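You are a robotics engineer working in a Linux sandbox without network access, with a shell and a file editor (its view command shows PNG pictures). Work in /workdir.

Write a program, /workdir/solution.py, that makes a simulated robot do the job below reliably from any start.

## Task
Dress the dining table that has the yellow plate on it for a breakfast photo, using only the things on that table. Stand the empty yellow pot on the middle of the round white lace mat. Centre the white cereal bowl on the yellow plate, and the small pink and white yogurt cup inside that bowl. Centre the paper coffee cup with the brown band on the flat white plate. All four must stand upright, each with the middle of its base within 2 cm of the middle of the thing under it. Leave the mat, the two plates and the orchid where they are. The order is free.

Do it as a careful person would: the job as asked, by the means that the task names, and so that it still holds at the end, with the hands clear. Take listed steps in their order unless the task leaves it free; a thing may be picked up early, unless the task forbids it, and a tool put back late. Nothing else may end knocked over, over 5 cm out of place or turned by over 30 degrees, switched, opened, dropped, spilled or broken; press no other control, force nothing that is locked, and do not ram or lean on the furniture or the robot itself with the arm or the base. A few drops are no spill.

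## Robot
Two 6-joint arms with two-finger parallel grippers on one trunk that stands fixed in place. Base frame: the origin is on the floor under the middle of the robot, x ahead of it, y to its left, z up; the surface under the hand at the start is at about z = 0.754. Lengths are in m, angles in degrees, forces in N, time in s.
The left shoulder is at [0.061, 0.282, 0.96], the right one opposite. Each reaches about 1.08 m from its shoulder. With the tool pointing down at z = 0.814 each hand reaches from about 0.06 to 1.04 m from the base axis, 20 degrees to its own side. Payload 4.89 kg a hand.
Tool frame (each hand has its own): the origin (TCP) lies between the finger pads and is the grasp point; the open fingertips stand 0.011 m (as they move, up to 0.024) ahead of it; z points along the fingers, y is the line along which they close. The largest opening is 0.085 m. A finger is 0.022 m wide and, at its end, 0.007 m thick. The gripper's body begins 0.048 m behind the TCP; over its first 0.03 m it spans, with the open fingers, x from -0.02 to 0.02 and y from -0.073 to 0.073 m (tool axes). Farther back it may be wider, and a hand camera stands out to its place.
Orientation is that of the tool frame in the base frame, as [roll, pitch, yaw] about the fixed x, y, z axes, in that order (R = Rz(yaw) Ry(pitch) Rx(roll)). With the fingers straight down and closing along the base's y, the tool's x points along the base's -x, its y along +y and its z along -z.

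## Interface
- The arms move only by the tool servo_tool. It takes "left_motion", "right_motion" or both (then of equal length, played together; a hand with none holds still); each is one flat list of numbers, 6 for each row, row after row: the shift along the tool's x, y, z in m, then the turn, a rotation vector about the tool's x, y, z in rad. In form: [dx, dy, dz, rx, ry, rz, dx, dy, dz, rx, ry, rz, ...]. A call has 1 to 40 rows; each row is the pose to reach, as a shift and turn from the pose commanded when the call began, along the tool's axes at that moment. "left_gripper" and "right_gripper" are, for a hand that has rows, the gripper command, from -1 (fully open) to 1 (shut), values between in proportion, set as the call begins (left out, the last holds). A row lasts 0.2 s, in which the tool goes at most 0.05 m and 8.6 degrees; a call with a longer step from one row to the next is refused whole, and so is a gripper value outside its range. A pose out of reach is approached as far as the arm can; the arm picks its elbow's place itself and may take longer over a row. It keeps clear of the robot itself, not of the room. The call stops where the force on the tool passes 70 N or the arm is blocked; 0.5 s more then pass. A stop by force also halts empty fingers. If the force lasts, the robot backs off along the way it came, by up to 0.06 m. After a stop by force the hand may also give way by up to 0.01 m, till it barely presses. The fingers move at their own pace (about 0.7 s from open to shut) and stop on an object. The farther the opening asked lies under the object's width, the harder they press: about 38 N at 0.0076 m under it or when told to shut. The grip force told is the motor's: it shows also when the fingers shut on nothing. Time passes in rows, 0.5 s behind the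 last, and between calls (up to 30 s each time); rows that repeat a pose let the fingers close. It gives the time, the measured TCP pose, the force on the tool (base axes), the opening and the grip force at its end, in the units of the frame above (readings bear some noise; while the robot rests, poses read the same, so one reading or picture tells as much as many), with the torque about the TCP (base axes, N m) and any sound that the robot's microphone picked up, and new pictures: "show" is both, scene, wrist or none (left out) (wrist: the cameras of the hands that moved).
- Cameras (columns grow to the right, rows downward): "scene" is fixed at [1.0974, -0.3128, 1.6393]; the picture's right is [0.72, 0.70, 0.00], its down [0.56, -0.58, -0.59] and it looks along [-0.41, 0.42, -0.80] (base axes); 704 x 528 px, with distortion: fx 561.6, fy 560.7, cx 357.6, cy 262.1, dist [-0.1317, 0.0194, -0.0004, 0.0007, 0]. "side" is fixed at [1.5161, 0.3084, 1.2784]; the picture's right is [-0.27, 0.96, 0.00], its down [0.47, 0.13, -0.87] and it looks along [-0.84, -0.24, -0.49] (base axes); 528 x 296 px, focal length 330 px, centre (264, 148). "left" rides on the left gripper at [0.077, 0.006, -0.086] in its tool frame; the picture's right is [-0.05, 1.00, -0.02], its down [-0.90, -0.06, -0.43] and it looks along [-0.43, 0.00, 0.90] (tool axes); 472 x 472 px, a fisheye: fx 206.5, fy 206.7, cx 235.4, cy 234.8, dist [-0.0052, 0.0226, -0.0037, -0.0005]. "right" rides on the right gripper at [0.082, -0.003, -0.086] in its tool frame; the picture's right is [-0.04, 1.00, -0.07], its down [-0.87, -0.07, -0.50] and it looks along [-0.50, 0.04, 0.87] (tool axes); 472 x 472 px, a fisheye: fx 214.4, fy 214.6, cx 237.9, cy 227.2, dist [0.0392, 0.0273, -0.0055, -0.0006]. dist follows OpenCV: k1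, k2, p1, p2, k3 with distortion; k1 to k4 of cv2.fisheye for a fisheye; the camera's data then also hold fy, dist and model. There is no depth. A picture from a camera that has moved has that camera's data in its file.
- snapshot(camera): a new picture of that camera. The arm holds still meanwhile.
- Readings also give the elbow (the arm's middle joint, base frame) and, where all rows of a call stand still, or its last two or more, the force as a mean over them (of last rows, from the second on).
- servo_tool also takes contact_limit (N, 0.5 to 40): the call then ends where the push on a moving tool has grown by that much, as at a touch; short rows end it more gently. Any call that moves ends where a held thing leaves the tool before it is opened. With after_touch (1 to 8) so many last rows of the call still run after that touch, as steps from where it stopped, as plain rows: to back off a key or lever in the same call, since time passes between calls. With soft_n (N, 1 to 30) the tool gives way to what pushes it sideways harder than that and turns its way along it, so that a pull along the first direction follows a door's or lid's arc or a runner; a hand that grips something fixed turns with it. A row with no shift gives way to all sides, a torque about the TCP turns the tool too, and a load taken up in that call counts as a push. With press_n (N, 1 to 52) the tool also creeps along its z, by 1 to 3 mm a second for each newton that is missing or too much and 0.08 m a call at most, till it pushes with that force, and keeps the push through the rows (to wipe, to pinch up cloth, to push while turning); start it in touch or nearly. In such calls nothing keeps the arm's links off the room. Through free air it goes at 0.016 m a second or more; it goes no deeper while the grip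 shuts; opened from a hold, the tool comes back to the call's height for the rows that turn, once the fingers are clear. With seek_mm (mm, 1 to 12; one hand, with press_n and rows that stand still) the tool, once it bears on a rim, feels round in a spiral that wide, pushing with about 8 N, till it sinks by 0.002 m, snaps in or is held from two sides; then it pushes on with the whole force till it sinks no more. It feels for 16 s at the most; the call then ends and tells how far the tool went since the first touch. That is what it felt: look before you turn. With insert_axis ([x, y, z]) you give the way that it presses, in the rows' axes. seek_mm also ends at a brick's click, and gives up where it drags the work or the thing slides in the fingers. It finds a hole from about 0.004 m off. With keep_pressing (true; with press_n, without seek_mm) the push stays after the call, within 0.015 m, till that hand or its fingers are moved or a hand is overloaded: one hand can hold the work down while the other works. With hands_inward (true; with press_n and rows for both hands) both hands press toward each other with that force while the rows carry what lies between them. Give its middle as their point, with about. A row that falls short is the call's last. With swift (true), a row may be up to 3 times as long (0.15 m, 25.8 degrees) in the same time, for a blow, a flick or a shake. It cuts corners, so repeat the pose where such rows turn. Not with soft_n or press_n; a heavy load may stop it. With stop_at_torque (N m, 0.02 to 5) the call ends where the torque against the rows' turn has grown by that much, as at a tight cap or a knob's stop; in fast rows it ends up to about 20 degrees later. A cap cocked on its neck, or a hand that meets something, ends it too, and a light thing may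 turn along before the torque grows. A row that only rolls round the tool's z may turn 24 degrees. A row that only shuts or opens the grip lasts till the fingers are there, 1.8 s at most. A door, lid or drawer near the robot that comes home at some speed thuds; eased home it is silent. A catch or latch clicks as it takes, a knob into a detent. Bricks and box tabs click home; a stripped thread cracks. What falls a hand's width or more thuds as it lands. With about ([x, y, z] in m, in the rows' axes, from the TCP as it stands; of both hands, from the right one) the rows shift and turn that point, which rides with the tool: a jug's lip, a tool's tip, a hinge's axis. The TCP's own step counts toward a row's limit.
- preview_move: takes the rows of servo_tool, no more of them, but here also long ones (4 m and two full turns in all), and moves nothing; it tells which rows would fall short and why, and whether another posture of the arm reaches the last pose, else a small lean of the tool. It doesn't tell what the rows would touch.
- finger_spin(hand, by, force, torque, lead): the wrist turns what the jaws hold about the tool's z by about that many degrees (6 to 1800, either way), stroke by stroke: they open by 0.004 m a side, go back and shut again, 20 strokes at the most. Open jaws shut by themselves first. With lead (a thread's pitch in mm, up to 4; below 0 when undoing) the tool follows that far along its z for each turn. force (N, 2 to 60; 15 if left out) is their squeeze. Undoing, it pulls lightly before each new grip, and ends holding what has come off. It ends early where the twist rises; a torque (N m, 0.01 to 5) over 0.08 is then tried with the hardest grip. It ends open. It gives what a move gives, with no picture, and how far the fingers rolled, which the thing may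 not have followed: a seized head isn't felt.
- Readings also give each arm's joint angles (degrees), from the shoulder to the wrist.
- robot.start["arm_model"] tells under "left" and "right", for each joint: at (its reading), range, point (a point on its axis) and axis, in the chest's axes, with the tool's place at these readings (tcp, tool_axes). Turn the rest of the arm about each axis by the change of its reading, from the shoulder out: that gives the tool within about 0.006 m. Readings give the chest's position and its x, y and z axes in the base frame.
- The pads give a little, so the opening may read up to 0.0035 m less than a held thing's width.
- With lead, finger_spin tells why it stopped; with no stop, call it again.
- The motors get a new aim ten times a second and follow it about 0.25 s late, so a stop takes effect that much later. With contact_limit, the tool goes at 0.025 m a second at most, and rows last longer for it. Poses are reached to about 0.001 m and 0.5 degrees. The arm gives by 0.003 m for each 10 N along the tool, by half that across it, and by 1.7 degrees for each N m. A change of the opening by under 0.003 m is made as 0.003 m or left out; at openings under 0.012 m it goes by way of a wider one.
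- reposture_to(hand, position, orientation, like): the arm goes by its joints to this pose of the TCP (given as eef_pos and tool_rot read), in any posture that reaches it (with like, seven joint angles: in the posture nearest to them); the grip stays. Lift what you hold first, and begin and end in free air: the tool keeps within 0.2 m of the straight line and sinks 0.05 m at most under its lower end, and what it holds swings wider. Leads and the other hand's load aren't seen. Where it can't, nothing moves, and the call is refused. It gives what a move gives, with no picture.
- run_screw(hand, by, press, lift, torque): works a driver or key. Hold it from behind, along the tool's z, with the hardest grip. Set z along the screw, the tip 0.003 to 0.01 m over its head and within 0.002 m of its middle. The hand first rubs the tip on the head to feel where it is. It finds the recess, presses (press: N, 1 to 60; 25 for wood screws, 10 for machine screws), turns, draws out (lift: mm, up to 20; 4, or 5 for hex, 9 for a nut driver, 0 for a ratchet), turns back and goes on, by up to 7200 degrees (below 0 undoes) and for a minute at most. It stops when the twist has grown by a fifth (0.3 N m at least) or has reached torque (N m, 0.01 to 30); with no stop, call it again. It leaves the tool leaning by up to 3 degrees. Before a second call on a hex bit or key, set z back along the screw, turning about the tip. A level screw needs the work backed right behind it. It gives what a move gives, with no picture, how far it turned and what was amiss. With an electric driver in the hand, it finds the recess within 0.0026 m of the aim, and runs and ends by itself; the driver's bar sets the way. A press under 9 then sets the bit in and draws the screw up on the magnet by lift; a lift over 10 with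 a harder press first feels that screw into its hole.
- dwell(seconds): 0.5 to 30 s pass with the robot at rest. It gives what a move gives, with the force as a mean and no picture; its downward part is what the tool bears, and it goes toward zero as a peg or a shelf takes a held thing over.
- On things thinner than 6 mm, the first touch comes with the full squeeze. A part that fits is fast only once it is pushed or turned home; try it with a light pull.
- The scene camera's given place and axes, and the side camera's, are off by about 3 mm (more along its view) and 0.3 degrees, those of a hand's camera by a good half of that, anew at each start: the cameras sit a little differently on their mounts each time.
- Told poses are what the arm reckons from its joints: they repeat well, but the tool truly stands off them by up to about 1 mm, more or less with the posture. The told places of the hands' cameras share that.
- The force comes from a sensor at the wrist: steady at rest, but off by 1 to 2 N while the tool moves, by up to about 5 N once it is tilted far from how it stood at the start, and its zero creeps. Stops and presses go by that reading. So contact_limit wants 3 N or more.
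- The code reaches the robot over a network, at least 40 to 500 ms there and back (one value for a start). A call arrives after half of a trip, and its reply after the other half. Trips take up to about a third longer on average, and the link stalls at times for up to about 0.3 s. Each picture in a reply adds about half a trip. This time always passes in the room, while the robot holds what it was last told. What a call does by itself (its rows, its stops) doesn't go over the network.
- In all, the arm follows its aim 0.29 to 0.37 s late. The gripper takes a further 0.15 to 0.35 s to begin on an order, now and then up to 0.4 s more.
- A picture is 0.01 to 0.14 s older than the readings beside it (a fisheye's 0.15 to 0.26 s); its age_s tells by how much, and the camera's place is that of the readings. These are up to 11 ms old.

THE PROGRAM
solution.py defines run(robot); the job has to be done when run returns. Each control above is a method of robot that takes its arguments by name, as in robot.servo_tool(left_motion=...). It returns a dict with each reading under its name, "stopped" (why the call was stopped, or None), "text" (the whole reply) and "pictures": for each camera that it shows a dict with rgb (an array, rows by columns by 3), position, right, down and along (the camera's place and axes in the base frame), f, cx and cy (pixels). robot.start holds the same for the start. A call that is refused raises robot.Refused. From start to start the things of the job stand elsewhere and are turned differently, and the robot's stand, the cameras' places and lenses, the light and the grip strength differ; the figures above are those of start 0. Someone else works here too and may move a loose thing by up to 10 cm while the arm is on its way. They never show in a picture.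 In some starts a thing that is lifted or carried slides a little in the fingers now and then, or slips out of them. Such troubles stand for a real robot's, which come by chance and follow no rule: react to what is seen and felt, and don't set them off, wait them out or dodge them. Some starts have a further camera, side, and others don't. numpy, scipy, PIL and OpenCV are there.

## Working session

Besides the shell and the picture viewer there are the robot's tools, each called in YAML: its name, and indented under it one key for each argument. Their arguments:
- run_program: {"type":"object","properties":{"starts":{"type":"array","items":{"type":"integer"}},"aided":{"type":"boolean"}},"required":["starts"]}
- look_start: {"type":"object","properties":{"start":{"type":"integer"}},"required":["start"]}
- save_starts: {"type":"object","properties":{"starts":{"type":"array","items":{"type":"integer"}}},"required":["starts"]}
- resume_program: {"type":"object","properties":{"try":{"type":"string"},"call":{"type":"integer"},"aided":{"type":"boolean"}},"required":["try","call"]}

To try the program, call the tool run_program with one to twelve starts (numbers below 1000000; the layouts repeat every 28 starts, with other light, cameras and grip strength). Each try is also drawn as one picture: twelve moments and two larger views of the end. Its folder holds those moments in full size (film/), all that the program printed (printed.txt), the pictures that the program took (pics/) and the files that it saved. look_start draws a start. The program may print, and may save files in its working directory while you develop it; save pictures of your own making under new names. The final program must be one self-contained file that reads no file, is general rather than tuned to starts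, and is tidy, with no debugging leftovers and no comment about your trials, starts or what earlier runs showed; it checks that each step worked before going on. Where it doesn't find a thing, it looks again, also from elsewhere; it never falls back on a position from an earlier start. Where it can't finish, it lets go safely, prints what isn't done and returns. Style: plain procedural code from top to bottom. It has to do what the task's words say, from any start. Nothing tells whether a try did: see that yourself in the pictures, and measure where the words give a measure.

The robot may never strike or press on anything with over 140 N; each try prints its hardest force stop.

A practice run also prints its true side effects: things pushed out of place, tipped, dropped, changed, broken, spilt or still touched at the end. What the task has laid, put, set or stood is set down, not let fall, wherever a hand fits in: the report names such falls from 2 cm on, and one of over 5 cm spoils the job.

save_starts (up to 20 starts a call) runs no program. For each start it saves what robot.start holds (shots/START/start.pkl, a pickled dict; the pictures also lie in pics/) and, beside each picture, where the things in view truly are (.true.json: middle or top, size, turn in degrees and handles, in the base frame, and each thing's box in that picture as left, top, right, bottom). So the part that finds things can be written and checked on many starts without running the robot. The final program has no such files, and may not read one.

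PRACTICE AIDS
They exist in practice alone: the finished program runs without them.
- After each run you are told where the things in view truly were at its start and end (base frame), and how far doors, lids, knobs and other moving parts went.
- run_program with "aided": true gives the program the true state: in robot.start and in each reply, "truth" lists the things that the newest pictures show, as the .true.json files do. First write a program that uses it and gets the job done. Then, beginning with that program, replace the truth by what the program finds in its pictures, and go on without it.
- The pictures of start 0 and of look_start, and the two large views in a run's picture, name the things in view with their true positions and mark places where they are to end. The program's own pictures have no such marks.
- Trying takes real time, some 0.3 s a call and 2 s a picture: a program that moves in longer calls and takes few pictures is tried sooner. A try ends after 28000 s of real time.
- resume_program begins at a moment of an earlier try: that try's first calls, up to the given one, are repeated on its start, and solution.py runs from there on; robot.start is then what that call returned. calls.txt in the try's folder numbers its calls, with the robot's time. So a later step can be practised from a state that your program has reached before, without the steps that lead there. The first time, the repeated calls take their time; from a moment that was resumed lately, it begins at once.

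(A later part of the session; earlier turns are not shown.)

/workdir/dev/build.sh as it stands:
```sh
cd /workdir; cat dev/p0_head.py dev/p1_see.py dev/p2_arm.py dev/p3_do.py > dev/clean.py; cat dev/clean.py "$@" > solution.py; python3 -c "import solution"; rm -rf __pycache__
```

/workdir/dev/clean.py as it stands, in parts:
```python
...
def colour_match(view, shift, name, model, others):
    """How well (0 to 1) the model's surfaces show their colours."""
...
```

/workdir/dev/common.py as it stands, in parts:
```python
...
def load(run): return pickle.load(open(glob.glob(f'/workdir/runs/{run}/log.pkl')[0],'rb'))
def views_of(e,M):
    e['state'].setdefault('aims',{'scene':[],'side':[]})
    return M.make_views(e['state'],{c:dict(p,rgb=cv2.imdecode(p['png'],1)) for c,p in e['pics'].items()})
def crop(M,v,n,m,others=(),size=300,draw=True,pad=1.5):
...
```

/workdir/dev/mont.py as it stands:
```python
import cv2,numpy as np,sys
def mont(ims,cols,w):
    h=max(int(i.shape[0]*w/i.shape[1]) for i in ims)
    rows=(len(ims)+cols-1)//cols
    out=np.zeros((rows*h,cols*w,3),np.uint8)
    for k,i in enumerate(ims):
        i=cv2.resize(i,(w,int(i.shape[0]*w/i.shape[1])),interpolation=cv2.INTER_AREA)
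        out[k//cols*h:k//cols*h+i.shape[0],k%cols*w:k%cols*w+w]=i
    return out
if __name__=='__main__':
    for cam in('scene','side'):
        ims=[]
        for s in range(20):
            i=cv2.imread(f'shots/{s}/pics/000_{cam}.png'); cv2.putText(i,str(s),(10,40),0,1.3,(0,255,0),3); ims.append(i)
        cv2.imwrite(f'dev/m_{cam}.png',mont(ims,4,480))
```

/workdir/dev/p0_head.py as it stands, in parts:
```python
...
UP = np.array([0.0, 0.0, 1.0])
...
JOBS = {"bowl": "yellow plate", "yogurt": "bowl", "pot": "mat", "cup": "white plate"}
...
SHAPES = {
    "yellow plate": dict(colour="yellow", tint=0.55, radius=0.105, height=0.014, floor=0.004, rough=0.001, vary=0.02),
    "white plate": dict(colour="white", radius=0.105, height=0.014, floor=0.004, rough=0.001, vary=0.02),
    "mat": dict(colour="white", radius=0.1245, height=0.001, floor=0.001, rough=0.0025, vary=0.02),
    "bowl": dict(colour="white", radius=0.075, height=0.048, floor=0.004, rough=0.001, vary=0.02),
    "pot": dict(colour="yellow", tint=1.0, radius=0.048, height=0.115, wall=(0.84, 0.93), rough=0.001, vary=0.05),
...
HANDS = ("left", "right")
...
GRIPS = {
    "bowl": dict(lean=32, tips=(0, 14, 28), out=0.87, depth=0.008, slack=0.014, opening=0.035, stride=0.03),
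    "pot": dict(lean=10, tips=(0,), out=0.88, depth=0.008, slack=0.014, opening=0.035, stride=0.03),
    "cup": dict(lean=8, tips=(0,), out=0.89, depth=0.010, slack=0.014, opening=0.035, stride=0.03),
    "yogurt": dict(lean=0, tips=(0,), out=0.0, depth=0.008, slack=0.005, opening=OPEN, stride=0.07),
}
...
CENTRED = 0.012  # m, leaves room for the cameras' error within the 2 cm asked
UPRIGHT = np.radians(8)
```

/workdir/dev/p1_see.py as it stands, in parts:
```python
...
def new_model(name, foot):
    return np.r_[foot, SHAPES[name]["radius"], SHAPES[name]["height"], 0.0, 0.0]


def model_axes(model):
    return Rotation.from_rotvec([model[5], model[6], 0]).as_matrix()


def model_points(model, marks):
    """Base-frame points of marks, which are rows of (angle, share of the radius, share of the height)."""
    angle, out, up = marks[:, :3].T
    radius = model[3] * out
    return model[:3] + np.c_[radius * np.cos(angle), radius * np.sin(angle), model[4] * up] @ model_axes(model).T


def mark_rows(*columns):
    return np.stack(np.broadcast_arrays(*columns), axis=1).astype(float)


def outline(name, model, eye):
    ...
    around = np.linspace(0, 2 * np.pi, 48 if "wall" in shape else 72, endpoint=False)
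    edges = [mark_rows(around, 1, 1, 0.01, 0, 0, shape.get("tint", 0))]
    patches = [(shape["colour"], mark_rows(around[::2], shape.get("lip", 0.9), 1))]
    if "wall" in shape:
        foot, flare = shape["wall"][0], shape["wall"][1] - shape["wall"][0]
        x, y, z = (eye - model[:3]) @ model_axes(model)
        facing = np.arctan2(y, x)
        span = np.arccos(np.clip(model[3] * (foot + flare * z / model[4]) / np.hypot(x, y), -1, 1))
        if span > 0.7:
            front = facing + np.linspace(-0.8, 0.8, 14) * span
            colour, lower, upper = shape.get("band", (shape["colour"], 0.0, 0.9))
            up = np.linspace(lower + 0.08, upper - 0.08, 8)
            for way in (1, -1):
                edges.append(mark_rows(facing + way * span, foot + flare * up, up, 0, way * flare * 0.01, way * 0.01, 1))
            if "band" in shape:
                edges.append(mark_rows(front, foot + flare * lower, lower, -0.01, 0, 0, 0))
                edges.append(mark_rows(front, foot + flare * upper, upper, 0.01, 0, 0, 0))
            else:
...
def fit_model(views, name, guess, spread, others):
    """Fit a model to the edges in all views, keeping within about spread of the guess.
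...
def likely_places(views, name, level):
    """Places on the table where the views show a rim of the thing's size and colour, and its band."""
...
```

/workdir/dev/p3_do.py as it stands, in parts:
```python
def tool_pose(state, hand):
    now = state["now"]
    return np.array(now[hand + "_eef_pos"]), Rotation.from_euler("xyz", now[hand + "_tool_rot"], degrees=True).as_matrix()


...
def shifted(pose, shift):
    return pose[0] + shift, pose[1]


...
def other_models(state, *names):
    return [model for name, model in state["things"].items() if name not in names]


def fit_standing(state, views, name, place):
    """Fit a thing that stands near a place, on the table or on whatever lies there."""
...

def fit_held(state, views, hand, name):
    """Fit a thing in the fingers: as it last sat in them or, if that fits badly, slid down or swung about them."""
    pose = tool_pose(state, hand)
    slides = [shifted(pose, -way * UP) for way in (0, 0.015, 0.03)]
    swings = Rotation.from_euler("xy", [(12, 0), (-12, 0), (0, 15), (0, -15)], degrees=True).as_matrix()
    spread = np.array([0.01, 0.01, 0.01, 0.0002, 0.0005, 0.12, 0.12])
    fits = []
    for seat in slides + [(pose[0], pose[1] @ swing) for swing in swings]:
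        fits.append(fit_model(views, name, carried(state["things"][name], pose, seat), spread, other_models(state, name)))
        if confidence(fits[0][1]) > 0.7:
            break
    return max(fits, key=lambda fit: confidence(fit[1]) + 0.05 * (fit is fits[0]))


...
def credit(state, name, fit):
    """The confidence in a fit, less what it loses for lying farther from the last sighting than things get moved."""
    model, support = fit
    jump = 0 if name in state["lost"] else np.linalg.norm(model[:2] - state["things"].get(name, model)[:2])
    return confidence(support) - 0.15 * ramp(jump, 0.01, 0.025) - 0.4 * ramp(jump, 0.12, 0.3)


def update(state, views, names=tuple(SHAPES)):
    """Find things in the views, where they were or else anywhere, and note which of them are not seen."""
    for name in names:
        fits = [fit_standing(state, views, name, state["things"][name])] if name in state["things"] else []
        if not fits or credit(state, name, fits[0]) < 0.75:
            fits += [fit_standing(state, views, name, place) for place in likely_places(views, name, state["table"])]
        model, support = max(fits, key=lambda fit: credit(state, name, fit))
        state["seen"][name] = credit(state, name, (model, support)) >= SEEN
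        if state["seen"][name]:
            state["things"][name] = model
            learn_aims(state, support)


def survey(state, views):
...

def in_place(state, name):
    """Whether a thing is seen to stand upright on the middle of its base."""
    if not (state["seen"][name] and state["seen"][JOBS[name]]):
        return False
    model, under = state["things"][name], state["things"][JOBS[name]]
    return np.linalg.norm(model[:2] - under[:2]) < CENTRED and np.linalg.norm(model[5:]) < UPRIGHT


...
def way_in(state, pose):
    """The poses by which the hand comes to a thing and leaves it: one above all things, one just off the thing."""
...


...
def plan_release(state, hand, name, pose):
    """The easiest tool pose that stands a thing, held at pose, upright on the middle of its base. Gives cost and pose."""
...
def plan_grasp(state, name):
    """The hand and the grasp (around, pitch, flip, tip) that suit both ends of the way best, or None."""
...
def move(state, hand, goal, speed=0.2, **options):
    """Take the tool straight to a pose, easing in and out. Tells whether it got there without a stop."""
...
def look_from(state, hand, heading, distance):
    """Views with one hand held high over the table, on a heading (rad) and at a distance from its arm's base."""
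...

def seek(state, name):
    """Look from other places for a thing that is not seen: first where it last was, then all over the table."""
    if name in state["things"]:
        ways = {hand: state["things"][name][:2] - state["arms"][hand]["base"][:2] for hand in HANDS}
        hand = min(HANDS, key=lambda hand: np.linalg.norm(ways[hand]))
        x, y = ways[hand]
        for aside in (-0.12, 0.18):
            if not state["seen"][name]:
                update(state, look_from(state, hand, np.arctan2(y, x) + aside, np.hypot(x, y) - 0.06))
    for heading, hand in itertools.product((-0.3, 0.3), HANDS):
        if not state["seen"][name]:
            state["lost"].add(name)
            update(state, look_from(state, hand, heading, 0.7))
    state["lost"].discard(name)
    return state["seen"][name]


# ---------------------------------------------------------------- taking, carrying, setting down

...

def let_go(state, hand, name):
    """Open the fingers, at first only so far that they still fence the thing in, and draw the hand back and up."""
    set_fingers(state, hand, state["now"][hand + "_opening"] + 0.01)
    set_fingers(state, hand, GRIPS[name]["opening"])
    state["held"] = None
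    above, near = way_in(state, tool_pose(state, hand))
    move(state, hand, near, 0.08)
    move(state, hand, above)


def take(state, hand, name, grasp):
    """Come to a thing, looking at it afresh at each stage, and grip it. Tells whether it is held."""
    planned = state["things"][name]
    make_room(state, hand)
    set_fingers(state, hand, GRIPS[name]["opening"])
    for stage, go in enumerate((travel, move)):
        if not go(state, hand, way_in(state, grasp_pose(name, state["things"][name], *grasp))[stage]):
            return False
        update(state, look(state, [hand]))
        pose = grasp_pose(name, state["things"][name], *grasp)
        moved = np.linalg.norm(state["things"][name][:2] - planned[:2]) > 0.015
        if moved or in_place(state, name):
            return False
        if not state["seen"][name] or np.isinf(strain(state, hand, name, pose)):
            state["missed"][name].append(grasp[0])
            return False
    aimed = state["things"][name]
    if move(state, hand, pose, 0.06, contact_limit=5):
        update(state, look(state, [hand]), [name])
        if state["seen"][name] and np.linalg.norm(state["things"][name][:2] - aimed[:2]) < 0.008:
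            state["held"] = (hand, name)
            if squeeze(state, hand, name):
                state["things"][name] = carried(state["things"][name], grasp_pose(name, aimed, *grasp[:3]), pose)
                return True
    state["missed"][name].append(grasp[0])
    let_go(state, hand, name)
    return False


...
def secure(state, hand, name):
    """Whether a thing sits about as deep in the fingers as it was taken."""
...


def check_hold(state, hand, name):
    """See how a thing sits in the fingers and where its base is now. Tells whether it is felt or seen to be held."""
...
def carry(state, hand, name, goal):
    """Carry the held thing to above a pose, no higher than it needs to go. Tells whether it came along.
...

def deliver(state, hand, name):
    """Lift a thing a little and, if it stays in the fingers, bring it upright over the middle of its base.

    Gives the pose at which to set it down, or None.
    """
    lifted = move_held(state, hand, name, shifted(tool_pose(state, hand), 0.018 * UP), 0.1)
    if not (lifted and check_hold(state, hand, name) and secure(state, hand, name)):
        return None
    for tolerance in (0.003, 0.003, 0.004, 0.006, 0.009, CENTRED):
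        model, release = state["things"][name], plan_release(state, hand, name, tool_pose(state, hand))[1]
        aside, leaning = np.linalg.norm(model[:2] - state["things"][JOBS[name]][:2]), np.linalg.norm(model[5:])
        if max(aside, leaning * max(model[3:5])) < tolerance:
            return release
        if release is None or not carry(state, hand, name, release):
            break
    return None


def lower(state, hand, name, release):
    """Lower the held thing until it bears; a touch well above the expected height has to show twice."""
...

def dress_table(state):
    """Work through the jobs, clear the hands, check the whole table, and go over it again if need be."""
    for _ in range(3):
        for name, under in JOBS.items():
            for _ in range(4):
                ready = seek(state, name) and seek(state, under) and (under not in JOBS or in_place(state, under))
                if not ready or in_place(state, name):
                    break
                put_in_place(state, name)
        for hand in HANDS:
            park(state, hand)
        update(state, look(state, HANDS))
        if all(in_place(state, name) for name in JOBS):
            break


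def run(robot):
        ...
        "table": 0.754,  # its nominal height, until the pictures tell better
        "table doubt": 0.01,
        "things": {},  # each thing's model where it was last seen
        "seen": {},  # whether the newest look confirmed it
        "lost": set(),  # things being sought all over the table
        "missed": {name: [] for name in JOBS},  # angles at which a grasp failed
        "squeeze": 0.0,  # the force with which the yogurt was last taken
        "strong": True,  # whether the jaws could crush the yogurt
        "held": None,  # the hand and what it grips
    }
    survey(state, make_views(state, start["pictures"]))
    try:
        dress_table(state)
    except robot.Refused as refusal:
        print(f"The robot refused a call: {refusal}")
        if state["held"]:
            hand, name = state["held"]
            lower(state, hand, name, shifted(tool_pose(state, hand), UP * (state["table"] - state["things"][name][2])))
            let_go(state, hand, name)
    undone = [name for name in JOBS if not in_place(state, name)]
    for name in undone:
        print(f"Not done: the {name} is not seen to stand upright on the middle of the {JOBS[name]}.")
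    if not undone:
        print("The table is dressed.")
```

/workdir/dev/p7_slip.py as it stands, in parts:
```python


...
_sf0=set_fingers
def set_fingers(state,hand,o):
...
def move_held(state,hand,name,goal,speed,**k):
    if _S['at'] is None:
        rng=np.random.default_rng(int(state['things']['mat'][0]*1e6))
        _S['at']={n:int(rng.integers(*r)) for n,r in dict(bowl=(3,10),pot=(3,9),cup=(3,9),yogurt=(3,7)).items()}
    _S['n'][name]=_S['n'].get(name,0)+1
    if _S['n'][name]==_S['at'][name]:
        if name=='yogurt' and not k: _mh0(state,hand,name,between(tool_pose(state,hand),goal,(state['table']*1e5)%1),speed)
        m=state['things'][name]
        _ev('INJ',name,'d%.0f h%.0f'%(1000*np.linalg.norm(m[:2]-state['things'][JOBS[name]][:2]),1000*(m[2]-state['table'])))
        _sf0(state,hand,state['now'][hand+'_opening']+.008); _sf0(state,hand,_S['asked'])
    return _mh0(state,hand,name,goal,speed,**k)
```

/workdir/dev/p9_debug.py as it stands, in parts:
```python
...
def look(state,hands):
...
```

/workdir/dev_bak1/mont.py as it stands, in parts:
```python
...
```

```bash
cd /workdir && python3 - <<'E'
p=open('dev/p0_head.py').read()
p=p.replace('stride=0.03','stride=0.02').replace('UPRIGHT = np.radians(8)\n','UPRIGHT = np.radians(8)\nTOPPLED = np.radians(40)\n')
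open('dev/p0_head.py','w').write(p)
def rep(a,b):
    global d
    assert d.count(a)==1,a
    d=d.replace(a,b)
def swap(first,nxt,new):
    global d
    a=d.index(first); b=d.index(nxt,a); d=d[:a]+new+d[b:]
d=open('dev/p1_see.py').read()
rep('''        if span > 0.7:
''','''        if z < model[4]:
            edges, patches = [edges[0][np.cos(around - facing) > np.cos(span)]], []
        if span > 0.7:
''')
rep('''def model_points(''','''def leaning(model):
    return np.linalg.norm(model[5:])


def model_points(''')
open('dev/p1_see.py','w').write(d)

d=open('dev/p3_do.py').read()
rep('''def fit_held(''','''def fit_lying(state, views, name, place, heading):
    """Fit a thing that lies on its side near a place, with its top toward a heading (rad)."""
    shape, way = SHAPES[name], np.array([np.cos(heading), np.sin(heading)])
    foot = np.r_[place[:2] - way * shape["height"] / 2, state["table"] + shape["radius"] * shape["wall"][0]]
    guess = np.r_[new_model(name, foot)[:5], -1.4 * way[1], 1.4 * way[0]]
    spread = np.array([0.03, 0.03, 0.008, 0.0007, 0.002, 0.3, 0.3])
    return fit_model(views, name, guess, spread, other_models(state, name))


def fit_held(''')
swap('def update(','        model, support = max(fits, key=lambda fit: credit','''def update(state, views, names=tuple(SHAPES)):
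    """Find things in the views, where they were or else anywhere, and note which of them are not seen."""
    for name in names:
        last = state["things"].get(name)
        fits = [] if last is None else [fit_standing(state, views, name, last)]
        if last is None or credit(state, name, fits[0]) < 0.75:
            places = likely_places(views, name, state["table"])
            fits += [fit_standing(state, views, name, place) for place in places]
            if "wall" in SHAPES[name] and last is not None and (name in state["lost"] or leaning(last) > TOPPLED):
                places.append(model_points(last, np.array([[0, 0, 0.5]]))[0])
                fits += [fit_lying(state, views, name, place, heading)
                         for place in places for heading in np.radians(range(0, 360, 30))]
''')
rep('''< CENTRED and np.linalg.norm(model[5:]) < UPRIGHT''','''< CENTRED and leaning(model) < UPRIGHT''')
swap('def seek(','# ---------------------------------------------------------------- taking','''def seek(state, name):
    """Look from other places for a thing that is not seen: first where it last was, then all over the table."""
    posts = [(hand, heading, 0.7) for heading in (-0.3, 0.3) for hand in HANDS]
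    if name in state["things"]:
        ways = {hand: state["things"][name][:2] - state["arms"][hand]["base"][:2] for hand in HANDS}
        hand = min(HANDS, key=lambda hand: np.linalg.norm(ways[hand]))
        x, y = ways[hand]
        posts = [(hand, np.arctan2(y, x) + aside, np.hypot(x, y) - 0.06) for aside in (-0.12, 0.18)] + posts
    for post in posts:
        if not state["seen"][name]:
            update(state, look_from(state, *post))
            state["lost"].add(name)
    state["lost"].discard(name)
    return state["seen"][name]


''')
swap('def let_go(','def take(','''def withdraw(state, hand, name):
    """Open the fingers and draw the hand back and up."""
    set_fingers(state, hand, GRIPS[name]["opening"])
    state["held"] = None
    above, near = way_in(state, tool_pose(state, hand))
    move(state, hand, near, 0.08)
    move(state, hand, above)


''')
swap('def deliver(','def dress_table(','''def lift(state, hand, name):
    """Lift a thing a little, and right it if it lay on its side. Tells whether it then sits well in the fingers."""
    pose, model = tool_pose(state, hand), state["things"][name]
    steps = [shifted(pose, 0.018 * UP)]
    if leaning(model) > TOPPLED:
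        place = pose[0] + (0.015 + model[4] - model[3]) * UP
        steps = [(place, pose[1]), (place, model_axes(model).T @ pose[1])]
    lifted = all(move_held(state, hand, name, step, 0.1) for step in steps)
    return lifted and check_hold(state, hand, name) and secure(state, hand, name)


def deliver(state, hand, name):
    """Bring the held thing upright over the middle of its base. Tells whether it is there."""
    for tolerance in (0.003, 0.003, 0.004, 0.006, 0.009, CENTRED):
        model, under = state["things"][name], state["things"][JOBS[name]]
        if max(np.linalg.norm(model[:2] - under[:2]), leaning(model) * max(model[3:5])) < tolerance:
            return True
        release = plan_release(state, hand, name, tool_pose(state, hand))[1]
        if release is None or not carry(state, hand, name, release):
            break
    return False


def set_down(state, hand, name, level):
    """Lower the held thing until it bears, at about a level, and leave it there.

    A touch well above the level has to show twice. The eased fingers dip, which strips off a wall that clings to
    them, and rise only a little until the thing is seen to stay behind.
    """
    for _ in range(2):
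        goal = shifted(tool_pose(state, hand), UP * (level - 0.01 - state["things"][name][2]))
        move_held(state, hand, name, goal, 0.025, contact_limit=4)
        if state["things"][name][2] < level + 0.006 or not check_hold(state, hand, name):
            break
    pose = tool_pose(state, hand)
    set_fingers(state, hand, state["now"][hand + "_opening"] + 0.01)
    for dip in (0.005, 0.01, 0.01):
        move(state, hand, shifted(pose, dip * pose[1][:, 2]), 0.05, contact_limit=3)
        set_fingers(state, hand, GRIPS[name]["opening"])
        move(state, hand, shifted(pose, -0.025 * pose[1][:, 2]), 0.08)
        update(state, look(state, [hand]), [name])
        if state["seen"][name]:
            break


def put_back(state, hand, name, origin):
    """Stand a held thing on the table: right below if that is bare, else where it was taken."""
    model = state["things"][name]
    if any(np.linalg.norm(other[:2] - model[:2]) < other[3] + model[3] for other in other_models(state, name)):
        carry(state, hand, name, origin)
    set_down(state, hand, name, state["table"])


def put_in_place(state, name):
    """One go at standing a thing on its base. It ends with the hand empty and a look at the outcome."""
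    plan = plan_grasp(state, name)
    if plan is None:
        update(state, look(state, HANDS))
        return
    hand, grasp = plan
    if take(state, hand, name, grasp):
        if lift(state, hand, name) and deliver(state, hand, name):
            set_down(state, hand, name, state["things"][JOBS[name]][2] + SHAPES[JOBS[name]]["floor"])
        elif check_hold(state, hand, name):
            put_back(state, *state["held"])
        withdraw(state, hand, name)
    update(state, look(state, [hand]))


''')
rep('''state["held"] = (hand, name)''','''state["held"] = (hand, name, pose)''')
rep('''            hand, name = state["held"]
            lower(state, hand, name, shifted(tool_pose(state, hand), UP * (state["table"] - state["things"][name][2])))
''','''            hand, name, origin = state["held"]
            put_back(state, hand, name, origin)
''')
rep("# the hand and what it grips","# the hand, what it grips and the pose at which it took that")
d=d.replace('let_go(','withdraw(')
open('dev/p3_do.py','w').write(d)
E
sed -i 's/yogurt=(3,7)/yogurt=(5,7)/; s/bowl=(3,10),pot=(3,9),cup=(3,9)/bowl=(3,14),pot=(3,12),cup=(3,13)/' dev/p7_slip.py
sh dev/build.sh dev/p7_slip.py dev/p8_resume.py dev/p9_debug.py
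```

```text
(no output)
```

run_program:
  starts: [133,138,139,140,141,142]
  aided: true

```text
start 133: the program ran to its end; ended at 847 s after 514 calls; force stops 0; side effects: left yogurt tipped; left yogurt was dropped, not set down; yogurt cup was let fall 5 cm into its place; picture: runs/057_start133/film.png
truly, at the start (base frame, m): short crock middle [0.793, 0.339, 0.801], turned -136.0 degrees; plastic lace doily middle [0.813, 0.56, 0.747], turned -136.0 degrees; cereal bowl middle [0.708, 0.813, 0.771], turned -136.0 degrees; waffle plate middle [0.522, 0.655, 0.754], turned -136.0 degrees; yogurt cup middle [0.503, 0.854, 0.777], turned -136.0 degrees; paper coffee cup middle [0.634, 0.213, 0.801], turned -136.0 degrees; breakfast plate middle [0.545, 0.416, 0.754], turned -136.0 degrees
truly, at the end (base frame, m): short crock middle [0.814, 0.561, 0.802], turned -104.0 degrees; plastic lace doily middle [0.813, 0.56, 0.747], turned -136.0 degrees; cereal bowl middle [0.526, 0.674, 0.775], turned -138.0 degrees; waffle plate middle [0.522, 0.655, 0.754], turned -136.0 degrees; yogurt cup middle [0.529, 0.682, 0.783], turned -167.0 degrees; paper coffee cup middle [0.547, 0.417, 0.805], turned -147.0 degrees; breakfast plate middle [0.545, 0.416, 0.754], turned -136.0 degrees
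Not done: the bowl is not seen to stand upright on the middle of the yellow plate.
Not done: the yogurt is not seen to stand upright on the middle of the bowl.
bowl | sq True 0.0055 31.4 | INJ bowl d151 h30 | yogurt | sq True 0.0655 5.0 | INJ yogurt d33 h65 | SLID 27 yogurt [ -0.   3. -27.] [-3.  0.] 0.12 | look 27 off yogu:0.12(-0,-17,58)t3/82 | SLID 28 yogurt [ -1.   2. -27.] [-3.  0.] 0.13 | look 28 off yogu:0.13(-0,-17,58)t3/82 | look_from ['yogurt'] | look_from ['yogurt'] | look 31 yogurt moved [-0.    0.05] | yogurt | look 33 off yogu:0.57(-1,10,-7)t85/82 | t 243.0 move failed stopped in row 4 (left hand): the force on the tool changed by as much as was asked; the commanded pose now lies on the row's line | look 34 bowl moved [0.    0.023] | pot | INJ pot d62 h18 | SLID 47 pot [ -2.  -3. -18.] [0. 1.] 0.81 | SLID 48 pot [-3. 11. -4.] [6. 2.] 0.79 | cup | INJ cup d75 h30 | SLID 65 cup [  0.   2. -11.] [ 0. -0.] 0.82 | bowl | bowl | look 77 off cup:0.88(5,-8,-3) | look 77 cup moved [ 0.008 -0.011] | look 78 off cup:-1.00(5,-8,-3) | sq True  | cpu 243

start 138: the program ran to its end; ended at 714 s after 526 calls; force stops 0; side effects: left yogurt tipped; yogurt cup was let fall 4 cm into its place; picture: runs/057_start138/film.png
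truly, at the start (base frame, m): short crock middle [0.795, -0.256, 0.821], turned 179.0 degrees; plastic lace doily middle [0.965, -0.113, 0.763], turned 179.0 degrees; cereal bowl middle [1.067, 0.141, 0.787], turned 179.0 degrees; waffle plate middle [0.824, 0.159, 0.77], turned 179.0 degrees; yogurt cup middle [0.95, 0.314, 0.793], turned 179.0 degrees; paper coffee cup middle [0.594, -0.234, 0.817], turned 179.0 degrees; breakfast plate middle [0.672, -0.027, 0.77], turned 179.0 degrees
truly, at the end (base frame, m): short crock middle [0.965, -0.114, 0.822], turned 166.0 degrees; plastic lace doily middle [0.965, -0.113, 0.763], turned 179.0 degrees; cereal bowl middle [0.871, 0.187, 0.791], turned 156.0 degrees; waffle plate middle [0.843, 0.168, 0.77], turned 179.0 degrees; yogurt cup middle [0.877, 0.188, 0.799], turned -88.0 degrees; paper coffee cup middle [0.663, -0.052, 0.821], turned -176.0 degrees; breakfast plate middle [0.664, -0.052, 0.77], turned 180.0 degrees
Not done: the bowl is not seen to stand upright on the middle of the yellow plate.
Not done: the yogurt is not seen to stand upright on the middle of the bowl.
bowl | sq True 0.0029 47.8 | INJ bowl d185 h18 | SLID 8 bowl [  6.  -0. -11.] [1. 0.] 0.92 | yogurt | look 22 yogurt moved [ 0.008 -0.074] | yogurt | sq True 0.0652 7.4 | INJ yogurt d43 h68 | SLID 30 yogurt [18. -5. -0.] [  2. -14.] 0.08 | look 30 bowl moved [0.02  0.012] | look 30 off yogu:0.08(-28,-12,61)t1/82 | SLID 31 yogurt [ -6.   2. -34.] [3. 2.] 0.07 | look 31 off yogu:0.07(-28,-12,61)t1/82 | look_from ['yogurt'] | look_from ['yogurt'] | look 34 yogurt moved [0.054 0.028] | pot | INJ pot d54 h18 | SLID 48 pot [  3.  -1. -14.] [-1.  0.] 0.8 | SLID 50 pot [  3.  -3. -14.] [-2. -1.] 0.85 | SLID 51 pot [ -5. -24.  -7.] [-11.   3.]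 0.8 | cup | INJ cup d58 h32 | SLID 67 cup [  4.  -1. -19.] [ 1. -2.] 0.82 | look 67 white plate moved [-0.008 -0.024] | bowl | sq True 0.0032 48.6 | look 78 off yogu:-1.00(1,5,-16)t81/83 | look 79 off yogu:-1.00(12,8,-75)t81/83 | look 80 off yogu:-1.00(22,1 | cpu 241

start 139: the program ran to its end; ended at 800 s after 496 calls; force stops 0; side effects: left yogurt tipped; waffle plate was pushed out of place; left yogurt was dropped, not set down; picture: runs/057_start139/film.png
truly, at the start (base frame, m): short crock middle [0.782, -0.264, 0.816], turned 179.0 degrees; plastic lace doily middle [0.951, -0.12, 0.763], turned 179.0 degrees; cereal bowl middle [1.053, 0.134, 0.787], turned 179.0 degrees; waffle plate middle [0.81, 0.151, 0.77], turned 179.0 degrees; yogurt cup middle [0.936, 0.307, 0.793], turned 179.0 degrees; paper coffee cup middle [0.581, -0.242, 0.816], turned 179.0 degrees; breakfast plate middle [0.659, -0.035, 0.77], turned 179.0 degrees
truly, at the end (base frame, m): short crock middle [0.952, -0.122, 0.817], turned 168.0 degrees; plastic lace doily middle [0.952, -0.12, 0.763], turned 179.0 degrees; cereal bowl middle [0.739, 0.093, 0.799], turned -179.0 degrees; waffle plate middle [0.738, 0.092, 0.778], turned -162.0 degrees; yogurt cup middle [0.953, 0.228, 0.791], turned -87.0 degrees; paper coffee cup middle [0.653, -0.047, 0.82], turned 172.0 degrees; breakfast plate middle [0.652, -0.047, 0.77], turned 179.0 degrees
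Not done: the yogurt is not seen to stand upright on the middle of the bowl.
bowl | sq True 0.0053 63.3 | INJ bowl d38 h30 | SLID 15 bowl [ 3. -1. -6.] [ 1. -0.] 0.9 | yogurt | sq True 0.0655 2.0 | SLID 23 yogurt [ 9.  2. -3.] [-1. -9.] 0.89 | INJ yogurt d119 h70 | SLID 25 yogurt [ 1. -0. -3.] [3. 2.] 0.0 | look 25 off yell:-1.00(76,70,-10)t0/7 | look 25 bowl moved [-0.03  -0.002] | look 25 off yogu:0.00(-95,-26,71)t4/82 | SLID 26 yogurt [ 2. -1. -3.] [3. 1.] 0.0 | look 26 off yell:-1.00(76,70,-10)t0/7 | look 26 off yogu:0.03(-95,-26,71)t4/82 | look_from ['yellow plate', 'white plate', 'yogurt'] | look_from ['yellow plate', 'yogurt'] | look 29 yogurt moved [0.064 0.028] | pot | INJ pot d200 h18 | SLID 35 pot [  4.  -4. -17.] [-3.  1.] 0.79 | cup | INJ cup d197 h17 | SLID 54 cup [  1.  -2. -14.] [-0.  0.] 0.79 | look_from ['yellow plate'] | look_from ['yellow plate'] | look_from ['yellow plate', 'white plate'] | look_from ['yellow plate'] | look_from ['yellow plat | cpu 259

start 140: the program ran to its end; ended at 878 s after 557 calls; force stops 0; side effects: none; picture: runs/057_start140/film.png
truly, at the start (base frame, m): short crock middle [0.794, -0.213, 0.815], turned -175.0 degrees; plastic lace doily middle [0.949, -0.054, 0.755], turned -175.0 degrees; cereal bowl middle [1.027, 0.209, 0.779], turned -175.0 degrees; waffle plate middle [0.783, 0.203, 0.762], turned -175.0 degrees; yogurt cup middle [0.895, 0.37, 0.785], turned -175.0 degrees; paper coffee cup middle [0.591, -0.21, 0.808], turned -175.0 degrees; breakfast plate middle [0.65, 0.004, 0.762], turned -175.0 degrees
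truly, at the end (base frame, m): short crock middle [0.951, -0.057, 0.816], turned 180.0 degrees; plastic lace doily middle [0.951, -0.054, 0.755], turned -176.0 degrees; cereal bowl middle [0.781, 0.201, 0.783], turned 164.0 degrees; waffle plate middle [0.782, 0.201, 0.762], turned -177.0 degrees; yogurt cup middle [0.901, 0.38, 0.785], turned -149.0 degrees; paper coffee cup middle [0.65, 0.002, 0.812], turned -168.0 degrees; breakfast plate middle [0.65, 0.003, 0.762], turned -175.0 degrees
Not done: the yogurt is not seen to stand upright on the middle of the bowl.
bowl | sq True 0.0038 73.8 | INJ bowl d187 h18 | SLID 8 bowl [  7.   2. -14.] [ 0. -0.] 0.72 | yogurt | sq True 0.0668 2.5 | INJ yogurt d123 h68 | SLID 26 yogurt [3. 3. 3.] [-3. -1.] 0.0 | look 26 bowl moved [0.008 0.031] | look 26 off yogu:0.00(-63,-96,71)t1/82 | SLID 27 yogurt [4. 3. 4.] [-3. -0.] 0.0 | look 27 off yogu:0.00(-63,-96,71)t1/82 | look_from ['yogurt'] | look_from ['yogurt'] | look 30 yogurt moved [0.046 0.071] | pot | look 32 pot moved [-0.041  0.038] | pot | INJ pot d76 h15 | SLID 46 pot [  4.  -1. -17.] [-1.  0.] 0.86 | SLID 47 pot [ -3. -10.  -3.] [-5.  2.] 0.85 | cup | INJ cup d55 h29 | SLID 66 cup [ -3.  -0. -15.] [0. 0.] 0.92 | bowl | sq True 0.0046 73.9 | yogurt | look_from ['yogurt'] | yogurt | look_from ['yogurt'] | yogurt | look_from ['yogurt'] | yogurt | yogurt | look_from ['yogurt'] | yogurt | look_from ['yogurt'] | yogurt | yogurt | sq True 0.0672 3.8 | SLID 1 | cpu 290

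start 141: the program ran to its end; ended at 413 s after 329 calls; force stops 0; side effects: left yogurt was dropped, not set down; yogurt cup was let fall 6 cm into its place; picture: runs/057_start141/film.png
truly, at the start (base frame, m): short crock middle [0.787, -0.313, 0.817], turned -180.0 degrees; plastic lace doily middle [0.954, -0.167, 0.758], turned -180.0 degrees; cereal bowl middle [1.051, 0.09, 0.783], turned -180.0 degrees; waffle plate middle [0.807, 0.103, 0.766], turned -180.0 degrees; yogurt cup middle [0.93, 0.26, 0.789], turned -180.0 degrees; paper coffee cup middle [0.585, -0.295, 0.812], turned -180.0 degrees; breakfast plate middle [0.659, -0.087, 0.766], turned -180.0 degrees
truly, at the end (base frame, m): short crock middle [0.954, -0.168, 0.818], turned -175.0 degrees; plastic lace doily middle [0.953, -0.167, 0.758], turned -179.0 degrees; cereal bowl middle [0.803, 0.098, 0.786], turned 175.0 degrees; waffle plate middle [0.8, 0.103, 0.766], turned -178.0 degrees; yogurt cup middle [0.806, 0.106, 0.796], turned -177.0 degrees; paper coffee cup middle [0.661, -0.087, 0.816], turned -175.0 degrees; breakfast plate middle [0.659, -0.087, 0.766], turned -180.0 degrees
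The table is dressed.
bowl | sq True 0.0052 75.7 | INJ bowl d148 h30 | SLID 10 bowl [  7.  -8. -18.] [1. 0.] 0.94 | yogurt | sq True 0.0684 3.5 | INJ yogurt d18 h68 | SLID 27 yogurt [ -3.   2. -35.] [ 2. -0.] 0.17 | look 27 off yogu:0.17(-7,-4,59) | SLID 28 yogurt [ -3.   4. -35.] [ 3. -0.] 0.24 | look 28 off yogu:0.24(-7,-4,59) | pot | INJ pot d111 h18 | SLID 40 pot [  3.  -2. -12.] [-2.  0.] 0.84 | cup | INJ cup d167 h30 | SLID 56 cup [  1.  -4. -26.] [-0.  0.] 0.73 | cpu 36

start 142: the program ran to its end; ended at 535 s after 477 calls; force stops 0; side effects: counter bowl tipped; left yogurt was dropped, not set down; yogurt cup was let fall 5 cm into its place; picture: runs/057_start142/film.png
truly, at the start (base frame, m): short crock middle [0.807, -0.26, 0.807], turned -177.0 degrees; plastic lace doily middle [0.969, -0.108, 0.753], turned -177.0 degrees; cereal bowl middle [1.057, 0.152, 0.778], turned -177.0 degrees; waffle plate middle [0.813, 0.156, 0.761], turned -177.0 degrees; yogurt cup middle [0.93, 0.318, 0.784], turned -177.0 degrees; paper coffee cup middle [0.605, -0.249, 0.807], turned -177.0 degrees; breakfast plate middle [0.672, -0.038, 0.761], turned -177.0 degrees
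truly, at the end (base frame, m): short crock middle [0.969, -0.109, 0.808], turned -167.0 degrees; plastic lace doily middle [0.971, -0.108, 0.753], turned -177.0 degrees; cereal bowl middle [0.787, 0.133, 0.805], turned 150.0 degrees; waffle plate middle [0.812, 0.156, 0.761], turned -178.0 degrees; yogurt cup middle [0.848, 0.182, 0.789], turned -162.0 degrees; paper coffee cup middle [0.672, -0.04, 0.811], turned -169.0 degrees; breakfast plate middle [0.672, -0.039, 0.761], turned -177.0 degrees
Not done: the bowl is not seen to stand upright on the middle of the yellow plate.
Not done: the yogurt is not seen to stand upright on the middle of the bowl.
bowl | sq True 0.0027 89.3 | INJ bowl d93 h32 | SLID 13 bowl [  6.  -3. -12.] [0. 0.] 0.94 | yogurt | sq True 0.0659 3.2 | INJ yogurt d46 h70 | SLID 27 yogurt [ 0. -0. -1.] [-2.  3.] 0.06 | look 27 off yogu:0.06(-36,-30,64)t0/4 | SLID 28 yogurt [ 1. -0. -2.] [-3.  3.] 0.06 | look 28 off yogu:0.07(-36,-30,64)t0/4 | look 29 yogurt moved [0.034 0.025] | look_from ['bowl'] | look 30 off cup:0.90(-5,-10,-1) | look_from ['bowl'] | look_from ['bowl'] | look 32 off cup:0.90(-3,-14,-2) | look_from ['bowl'] | look_from ['bowl'] | look_from ['bowl'] | pot | INJ pot d92 h18 | SLID 47 pot [  4.  -4. -14.] [-3.  0.] 0.82 | cup | INJ cup d181 h18 | SLID 61 cup [  1.  -2. -16.] [-0.  0.] 0.78 | look_from ['bowl'] | look_from ['bowl'] | look 74 off cup:0.87(-3,-10,-1) | look_from ['bowl'] | look_from ['bowl'] | look_from ['bowl'] | look_from ['bowl'] | look_from ['bowl'] | look_from ['bowl'] | look 80 of | cpu 71
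```

```bash
cd /workdir && python3 - <<'E'
import sys; sys.path.insert(0,'/workdir/dev')
from common import *
from mont import mont
import clean as M
L=load('057_start139')
for k in (23,24,25): print(k,L[k]['truth']['yellow plate']['centre'],L[k]['truth']['yogurt']['centre'],L[k]['truth']['yogurt']['tilt'])
E
awk '/\*\* bowl/{n++} n>=2' runs/057_start140/trace.txt | awk '/\*\* yogurt/{f=1} f' | grep -v "fingers\|move " | sed -E 's/^ +yell.*(yogu[^ ]*).*/ \1/' | tr '\n' ' ' | cut -c1-2000
```

```text
23 [0.81, 0.151, 0.77] [0.941, 0.309, 0.807] 10
24 [0.81, 0.151, 0.77] [0.899, 0.255, 0.824] 7
25 [0.736, 0.085, 0.78] [0.953, 0.228, 0.791] 82
** yogurt ('left', (300, 50, 180, 0)) look 81 ['left']  yogu:0.72(-1,1,4)t81/82 look 82 ['left']  yogu?:0.42(-1,1,4)t81/82 look 83 ['left']  yogu?:0.45(-1,1,4)t81/82 look 84 ['left'] ** look_from ['yogurt']  yogu:0.66(-2,-0,3)t80/82 ** yogurt ('left', (120, -50, 0, 0)) look 85 ['left']  yogu:0.72(-0,1,4)t81/82 look 86 ['left']  yogu?:0.47(-0,1,4)t81/82 look 87 ['left']  yogu?:0.44(-0,1,4)t81/82 look 88 ['left'] ** look_from ['yogurt']  yogu:0.66(-2,-0,4)t80/82 ** yogurt ('left', (300, 50, 180, 0)) look 89 ['left']  yogu:0.70(-1,1,4)t81/82 look 90 ['left']  yogu?:0.41(-1,1,4)t81/82 look 91 ['left']  yogu?:0.41(-1,1,4)t81/82 look 92 ['left'] ** look_from ['yogurt']  yogu:0.66(-2,0,4)t80/82 ** yogurt ('left', (120, -50, 0, 0)) look 93 ['left']  yogu:0.71(-1,1,4)t81/82 look 94 ['left']  yogu?:0.44(-1,1,4)t81/82 look 95 ['left']  yogu?:0.38(-1,1,4)t81/82 look 96 ('left', 'right')  yogu:0.51(-1,0,4)t80/82 ** yogurt ('left', (120, -50, 0, 0)) look 97 ['left']  yogu:0.70(-1,1,4)t81/82 look 98 ['left']  yogu?:0.41(-1,1,4)t81/82 look 99 ['left']  yogu?:0.45(-1,1,4)t81/82 look 100 ['left'] ** look_from ['yogurt']  yogu:0.67(-2,0,3)t80/82 ** yogurt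 ('left', (300, 50, 180, 0)) look 101 ['left']  yogu:0.70(-1,1,4)t81/82 look 102 ['left']  yogu?:0.43(-1,1,4)t81/82 look 103 ['left']  yogu?:0.41(-1,1,4)t81/82 look 104 ['left'] ** look_from ['yogurt']  yogu:0.66(-2,0,3)t80/82 ** yogurt ('left', (300, 50, 180, 0)) look 105 ['left']  yogu:0.71(-1,1,4)t81/82 look 106 ['left']  yogu?:0.46(-1,1,4)t81/82 look 107 ['left']  yogu:0.56(-1,2,4)t83/82 ** yogurt ('left', (120, -50, 0, 0)) look 108 ['left']  yogu:0.71(-1,1,4)t81/82 look 109 ['left']  yogu:0.51(-1,2,4)t83/82 look 110 ['left']  yogu:0.58(-2,2,5)t80/82 ** sq True 0.0672 3.8 look 111 ['left']     inhand yogurt [  3.   3. -19.] [2. 3.] 0.53 err [-6. -4.  6.] ** SLID 111 yogurt [  3.   3. -19.] [2. 3.] 0.53  yogu:0.53(-6,-4,6)t4/0 look 112 ['left']     inhand yogurt [ 4.  1. -4.] [ 0. -0.] 0.9 err [-3. -2.  2.]  yogu:0.90(-3,-2,2) look
```

```bash
cd /workdir && python3 - <<'E'
import sys; sys.path.insert(0,'/workdir/dev')
from common import *
from mont import mont
import clean as M
L=load('057_start140'); ims=[]
for k in (82,110):
    e=L[k]; V=views_of(e,M); st=e['state']; o=M.other_models(st,'yogurt')
    m,sup=M.fit_model(V,'yogurt',st['things']['yogurt'],np.array([0.03, 0.03, 0.008, 0.0007, 0.002, 0.3, 0.3]),o)
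    print(k,m.round(3),[(x[0]['camera'],round(x[1]),round(float(x[2]),2),round(float(M.colour_match(x[0],x[3],'yogurt',m,o)),2)) for x in sup])
    ims+=[crop(M,v,'yogurt',m,o,size=250,pad=1.4) for v in V]
cv2.imwrite('/workdir/dev/v.png',mont(ims,6,230))
E
```

```text
82 [ 0.864  0.331  0.783  0.035  0.061 -1.2    0.802] [('scene', 70, 0.5, 1.0), ('side', 35, 0.8, 1.0), ('left', 90, 0.26, 0.35)]
110 [ 0.864  0.331  0.782  0.035  0.061 -1.184  0.76 ] [('scene', 61, 0.54, 1.0), ('left', 63, 0.67, 1.0)]
```

View /workdir/dev/v.png

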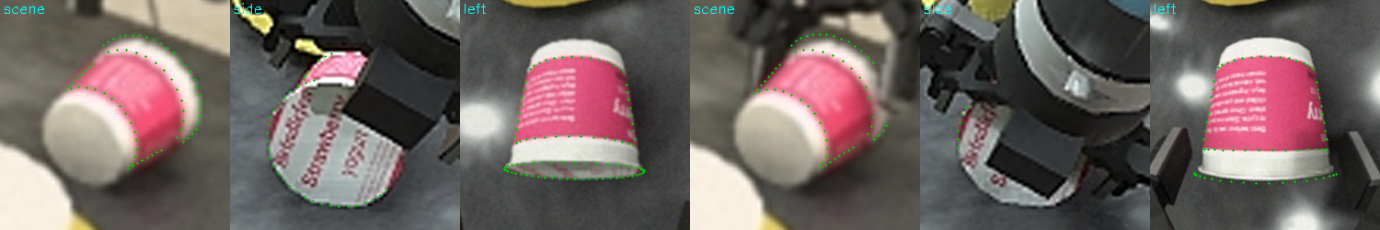

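```bash
cd /workdir && python3 - <<'E'
def rep(a,b):
    global d
    assert d.count(a)==1,a
    d=d.replace(a,b)
d=open('dev/p0_head.py').read()
rep('out=0.0, depth=0.008','out=0.0, depth=0.012')
open('dev/p0_head.py','w').write(d)
d=open('dev/p1_see.py').read()
rep('''        if z < model[4]:
            edges, patches = [edges[0][np.cos(around - facing) > np.cos(span)]], []
''','''        if z - model[4] < 0.25 * np.hypot(x, y):  # the top shows too little to tell its colour
            patches = []
        if z < model[4]:  # only the rim's near side shows, from below
            edges = [mark_rows(around[np.cos(around - facing) > np.cos(span)], 1, 1, -0.01, 0, 0, shape.get("tint", 0))]
''')
open('dev/p1_see.py','w').write(d)
d=open('dev/p3_do.py').read()
rep('''    if not (state["seen"][name] and state["seen"][JOBS[name]]):
        return False
    model, under = state["things"][name], state["things"][JOBS[name]]
    return np.linalg.norm(model[:2] - under[:2]) < CENTRED and leaning(model) < UPRIGHT
''','''    seen = state["seen"][name] and state["seen"][JOBS[name]]
    return seen and off_centre(state, name) < CENTRED and leaning(state["things"][name]) < UPRIGHT
''')
rep('''def in_place(''','''def off_centre(state, name):
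    return np.linalg.norm(state["things"][name][:2] - state["things"][JOBS[name]][:2])


def in_place(''')
rep('''        model, under = state["things"][name], state["things"][JOBS[name]]
        if max(np.linalg.norm(model[:2] - under[:2]), leaning(model) * max(model[3:5])) < tolerance:
''','''        if JOBS[name] in JOBS and off_centre(state, JOBS[name]) > 1.5 * CENTRED:
            break
        model = state["things"][name]
        if max(off_centre(state, name), leaning(model) * max(model[3:5])) < tolerance:
''')
rep('''over the middle of its base. Tells whether it is there."""''','''over the middle of its base, unless that has left its place. Tells whether it is there."""''')
rep('''            put_back(state, *state["held"])
        withdraw''','''            put_back(state, *state["held"])
        else:
            print(f"The {name} slipped out of the fingers.")
        withdraw''')
open('dev/p3_do.py','w').write(d)
E
sed -i 's/\[:900\]/[:600]/' dev/p9_debug.py; sh dev/build.sh dev/p9_debug.py; python3 dev/t_conf.py cup,yogurt '049*118' '049*126' | grep -v "^  "
```

```text
cup 54 true pct1,5,20,50 [0.44 0.83 0.84 0.84] unseen 1 | false top [0.77 0.73 0.68 0.68 0.67 0.65] | err top [5. 5. 4. 2. 1.]
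yogurt 46 true pct1,5,20,50 [0.6  0.62 0.64 0.74] unseen 0 | false top [0.58 0.51 0.48 0.46 0.41 0.41] | err top [3. 3. 3. 3. 3.]
```

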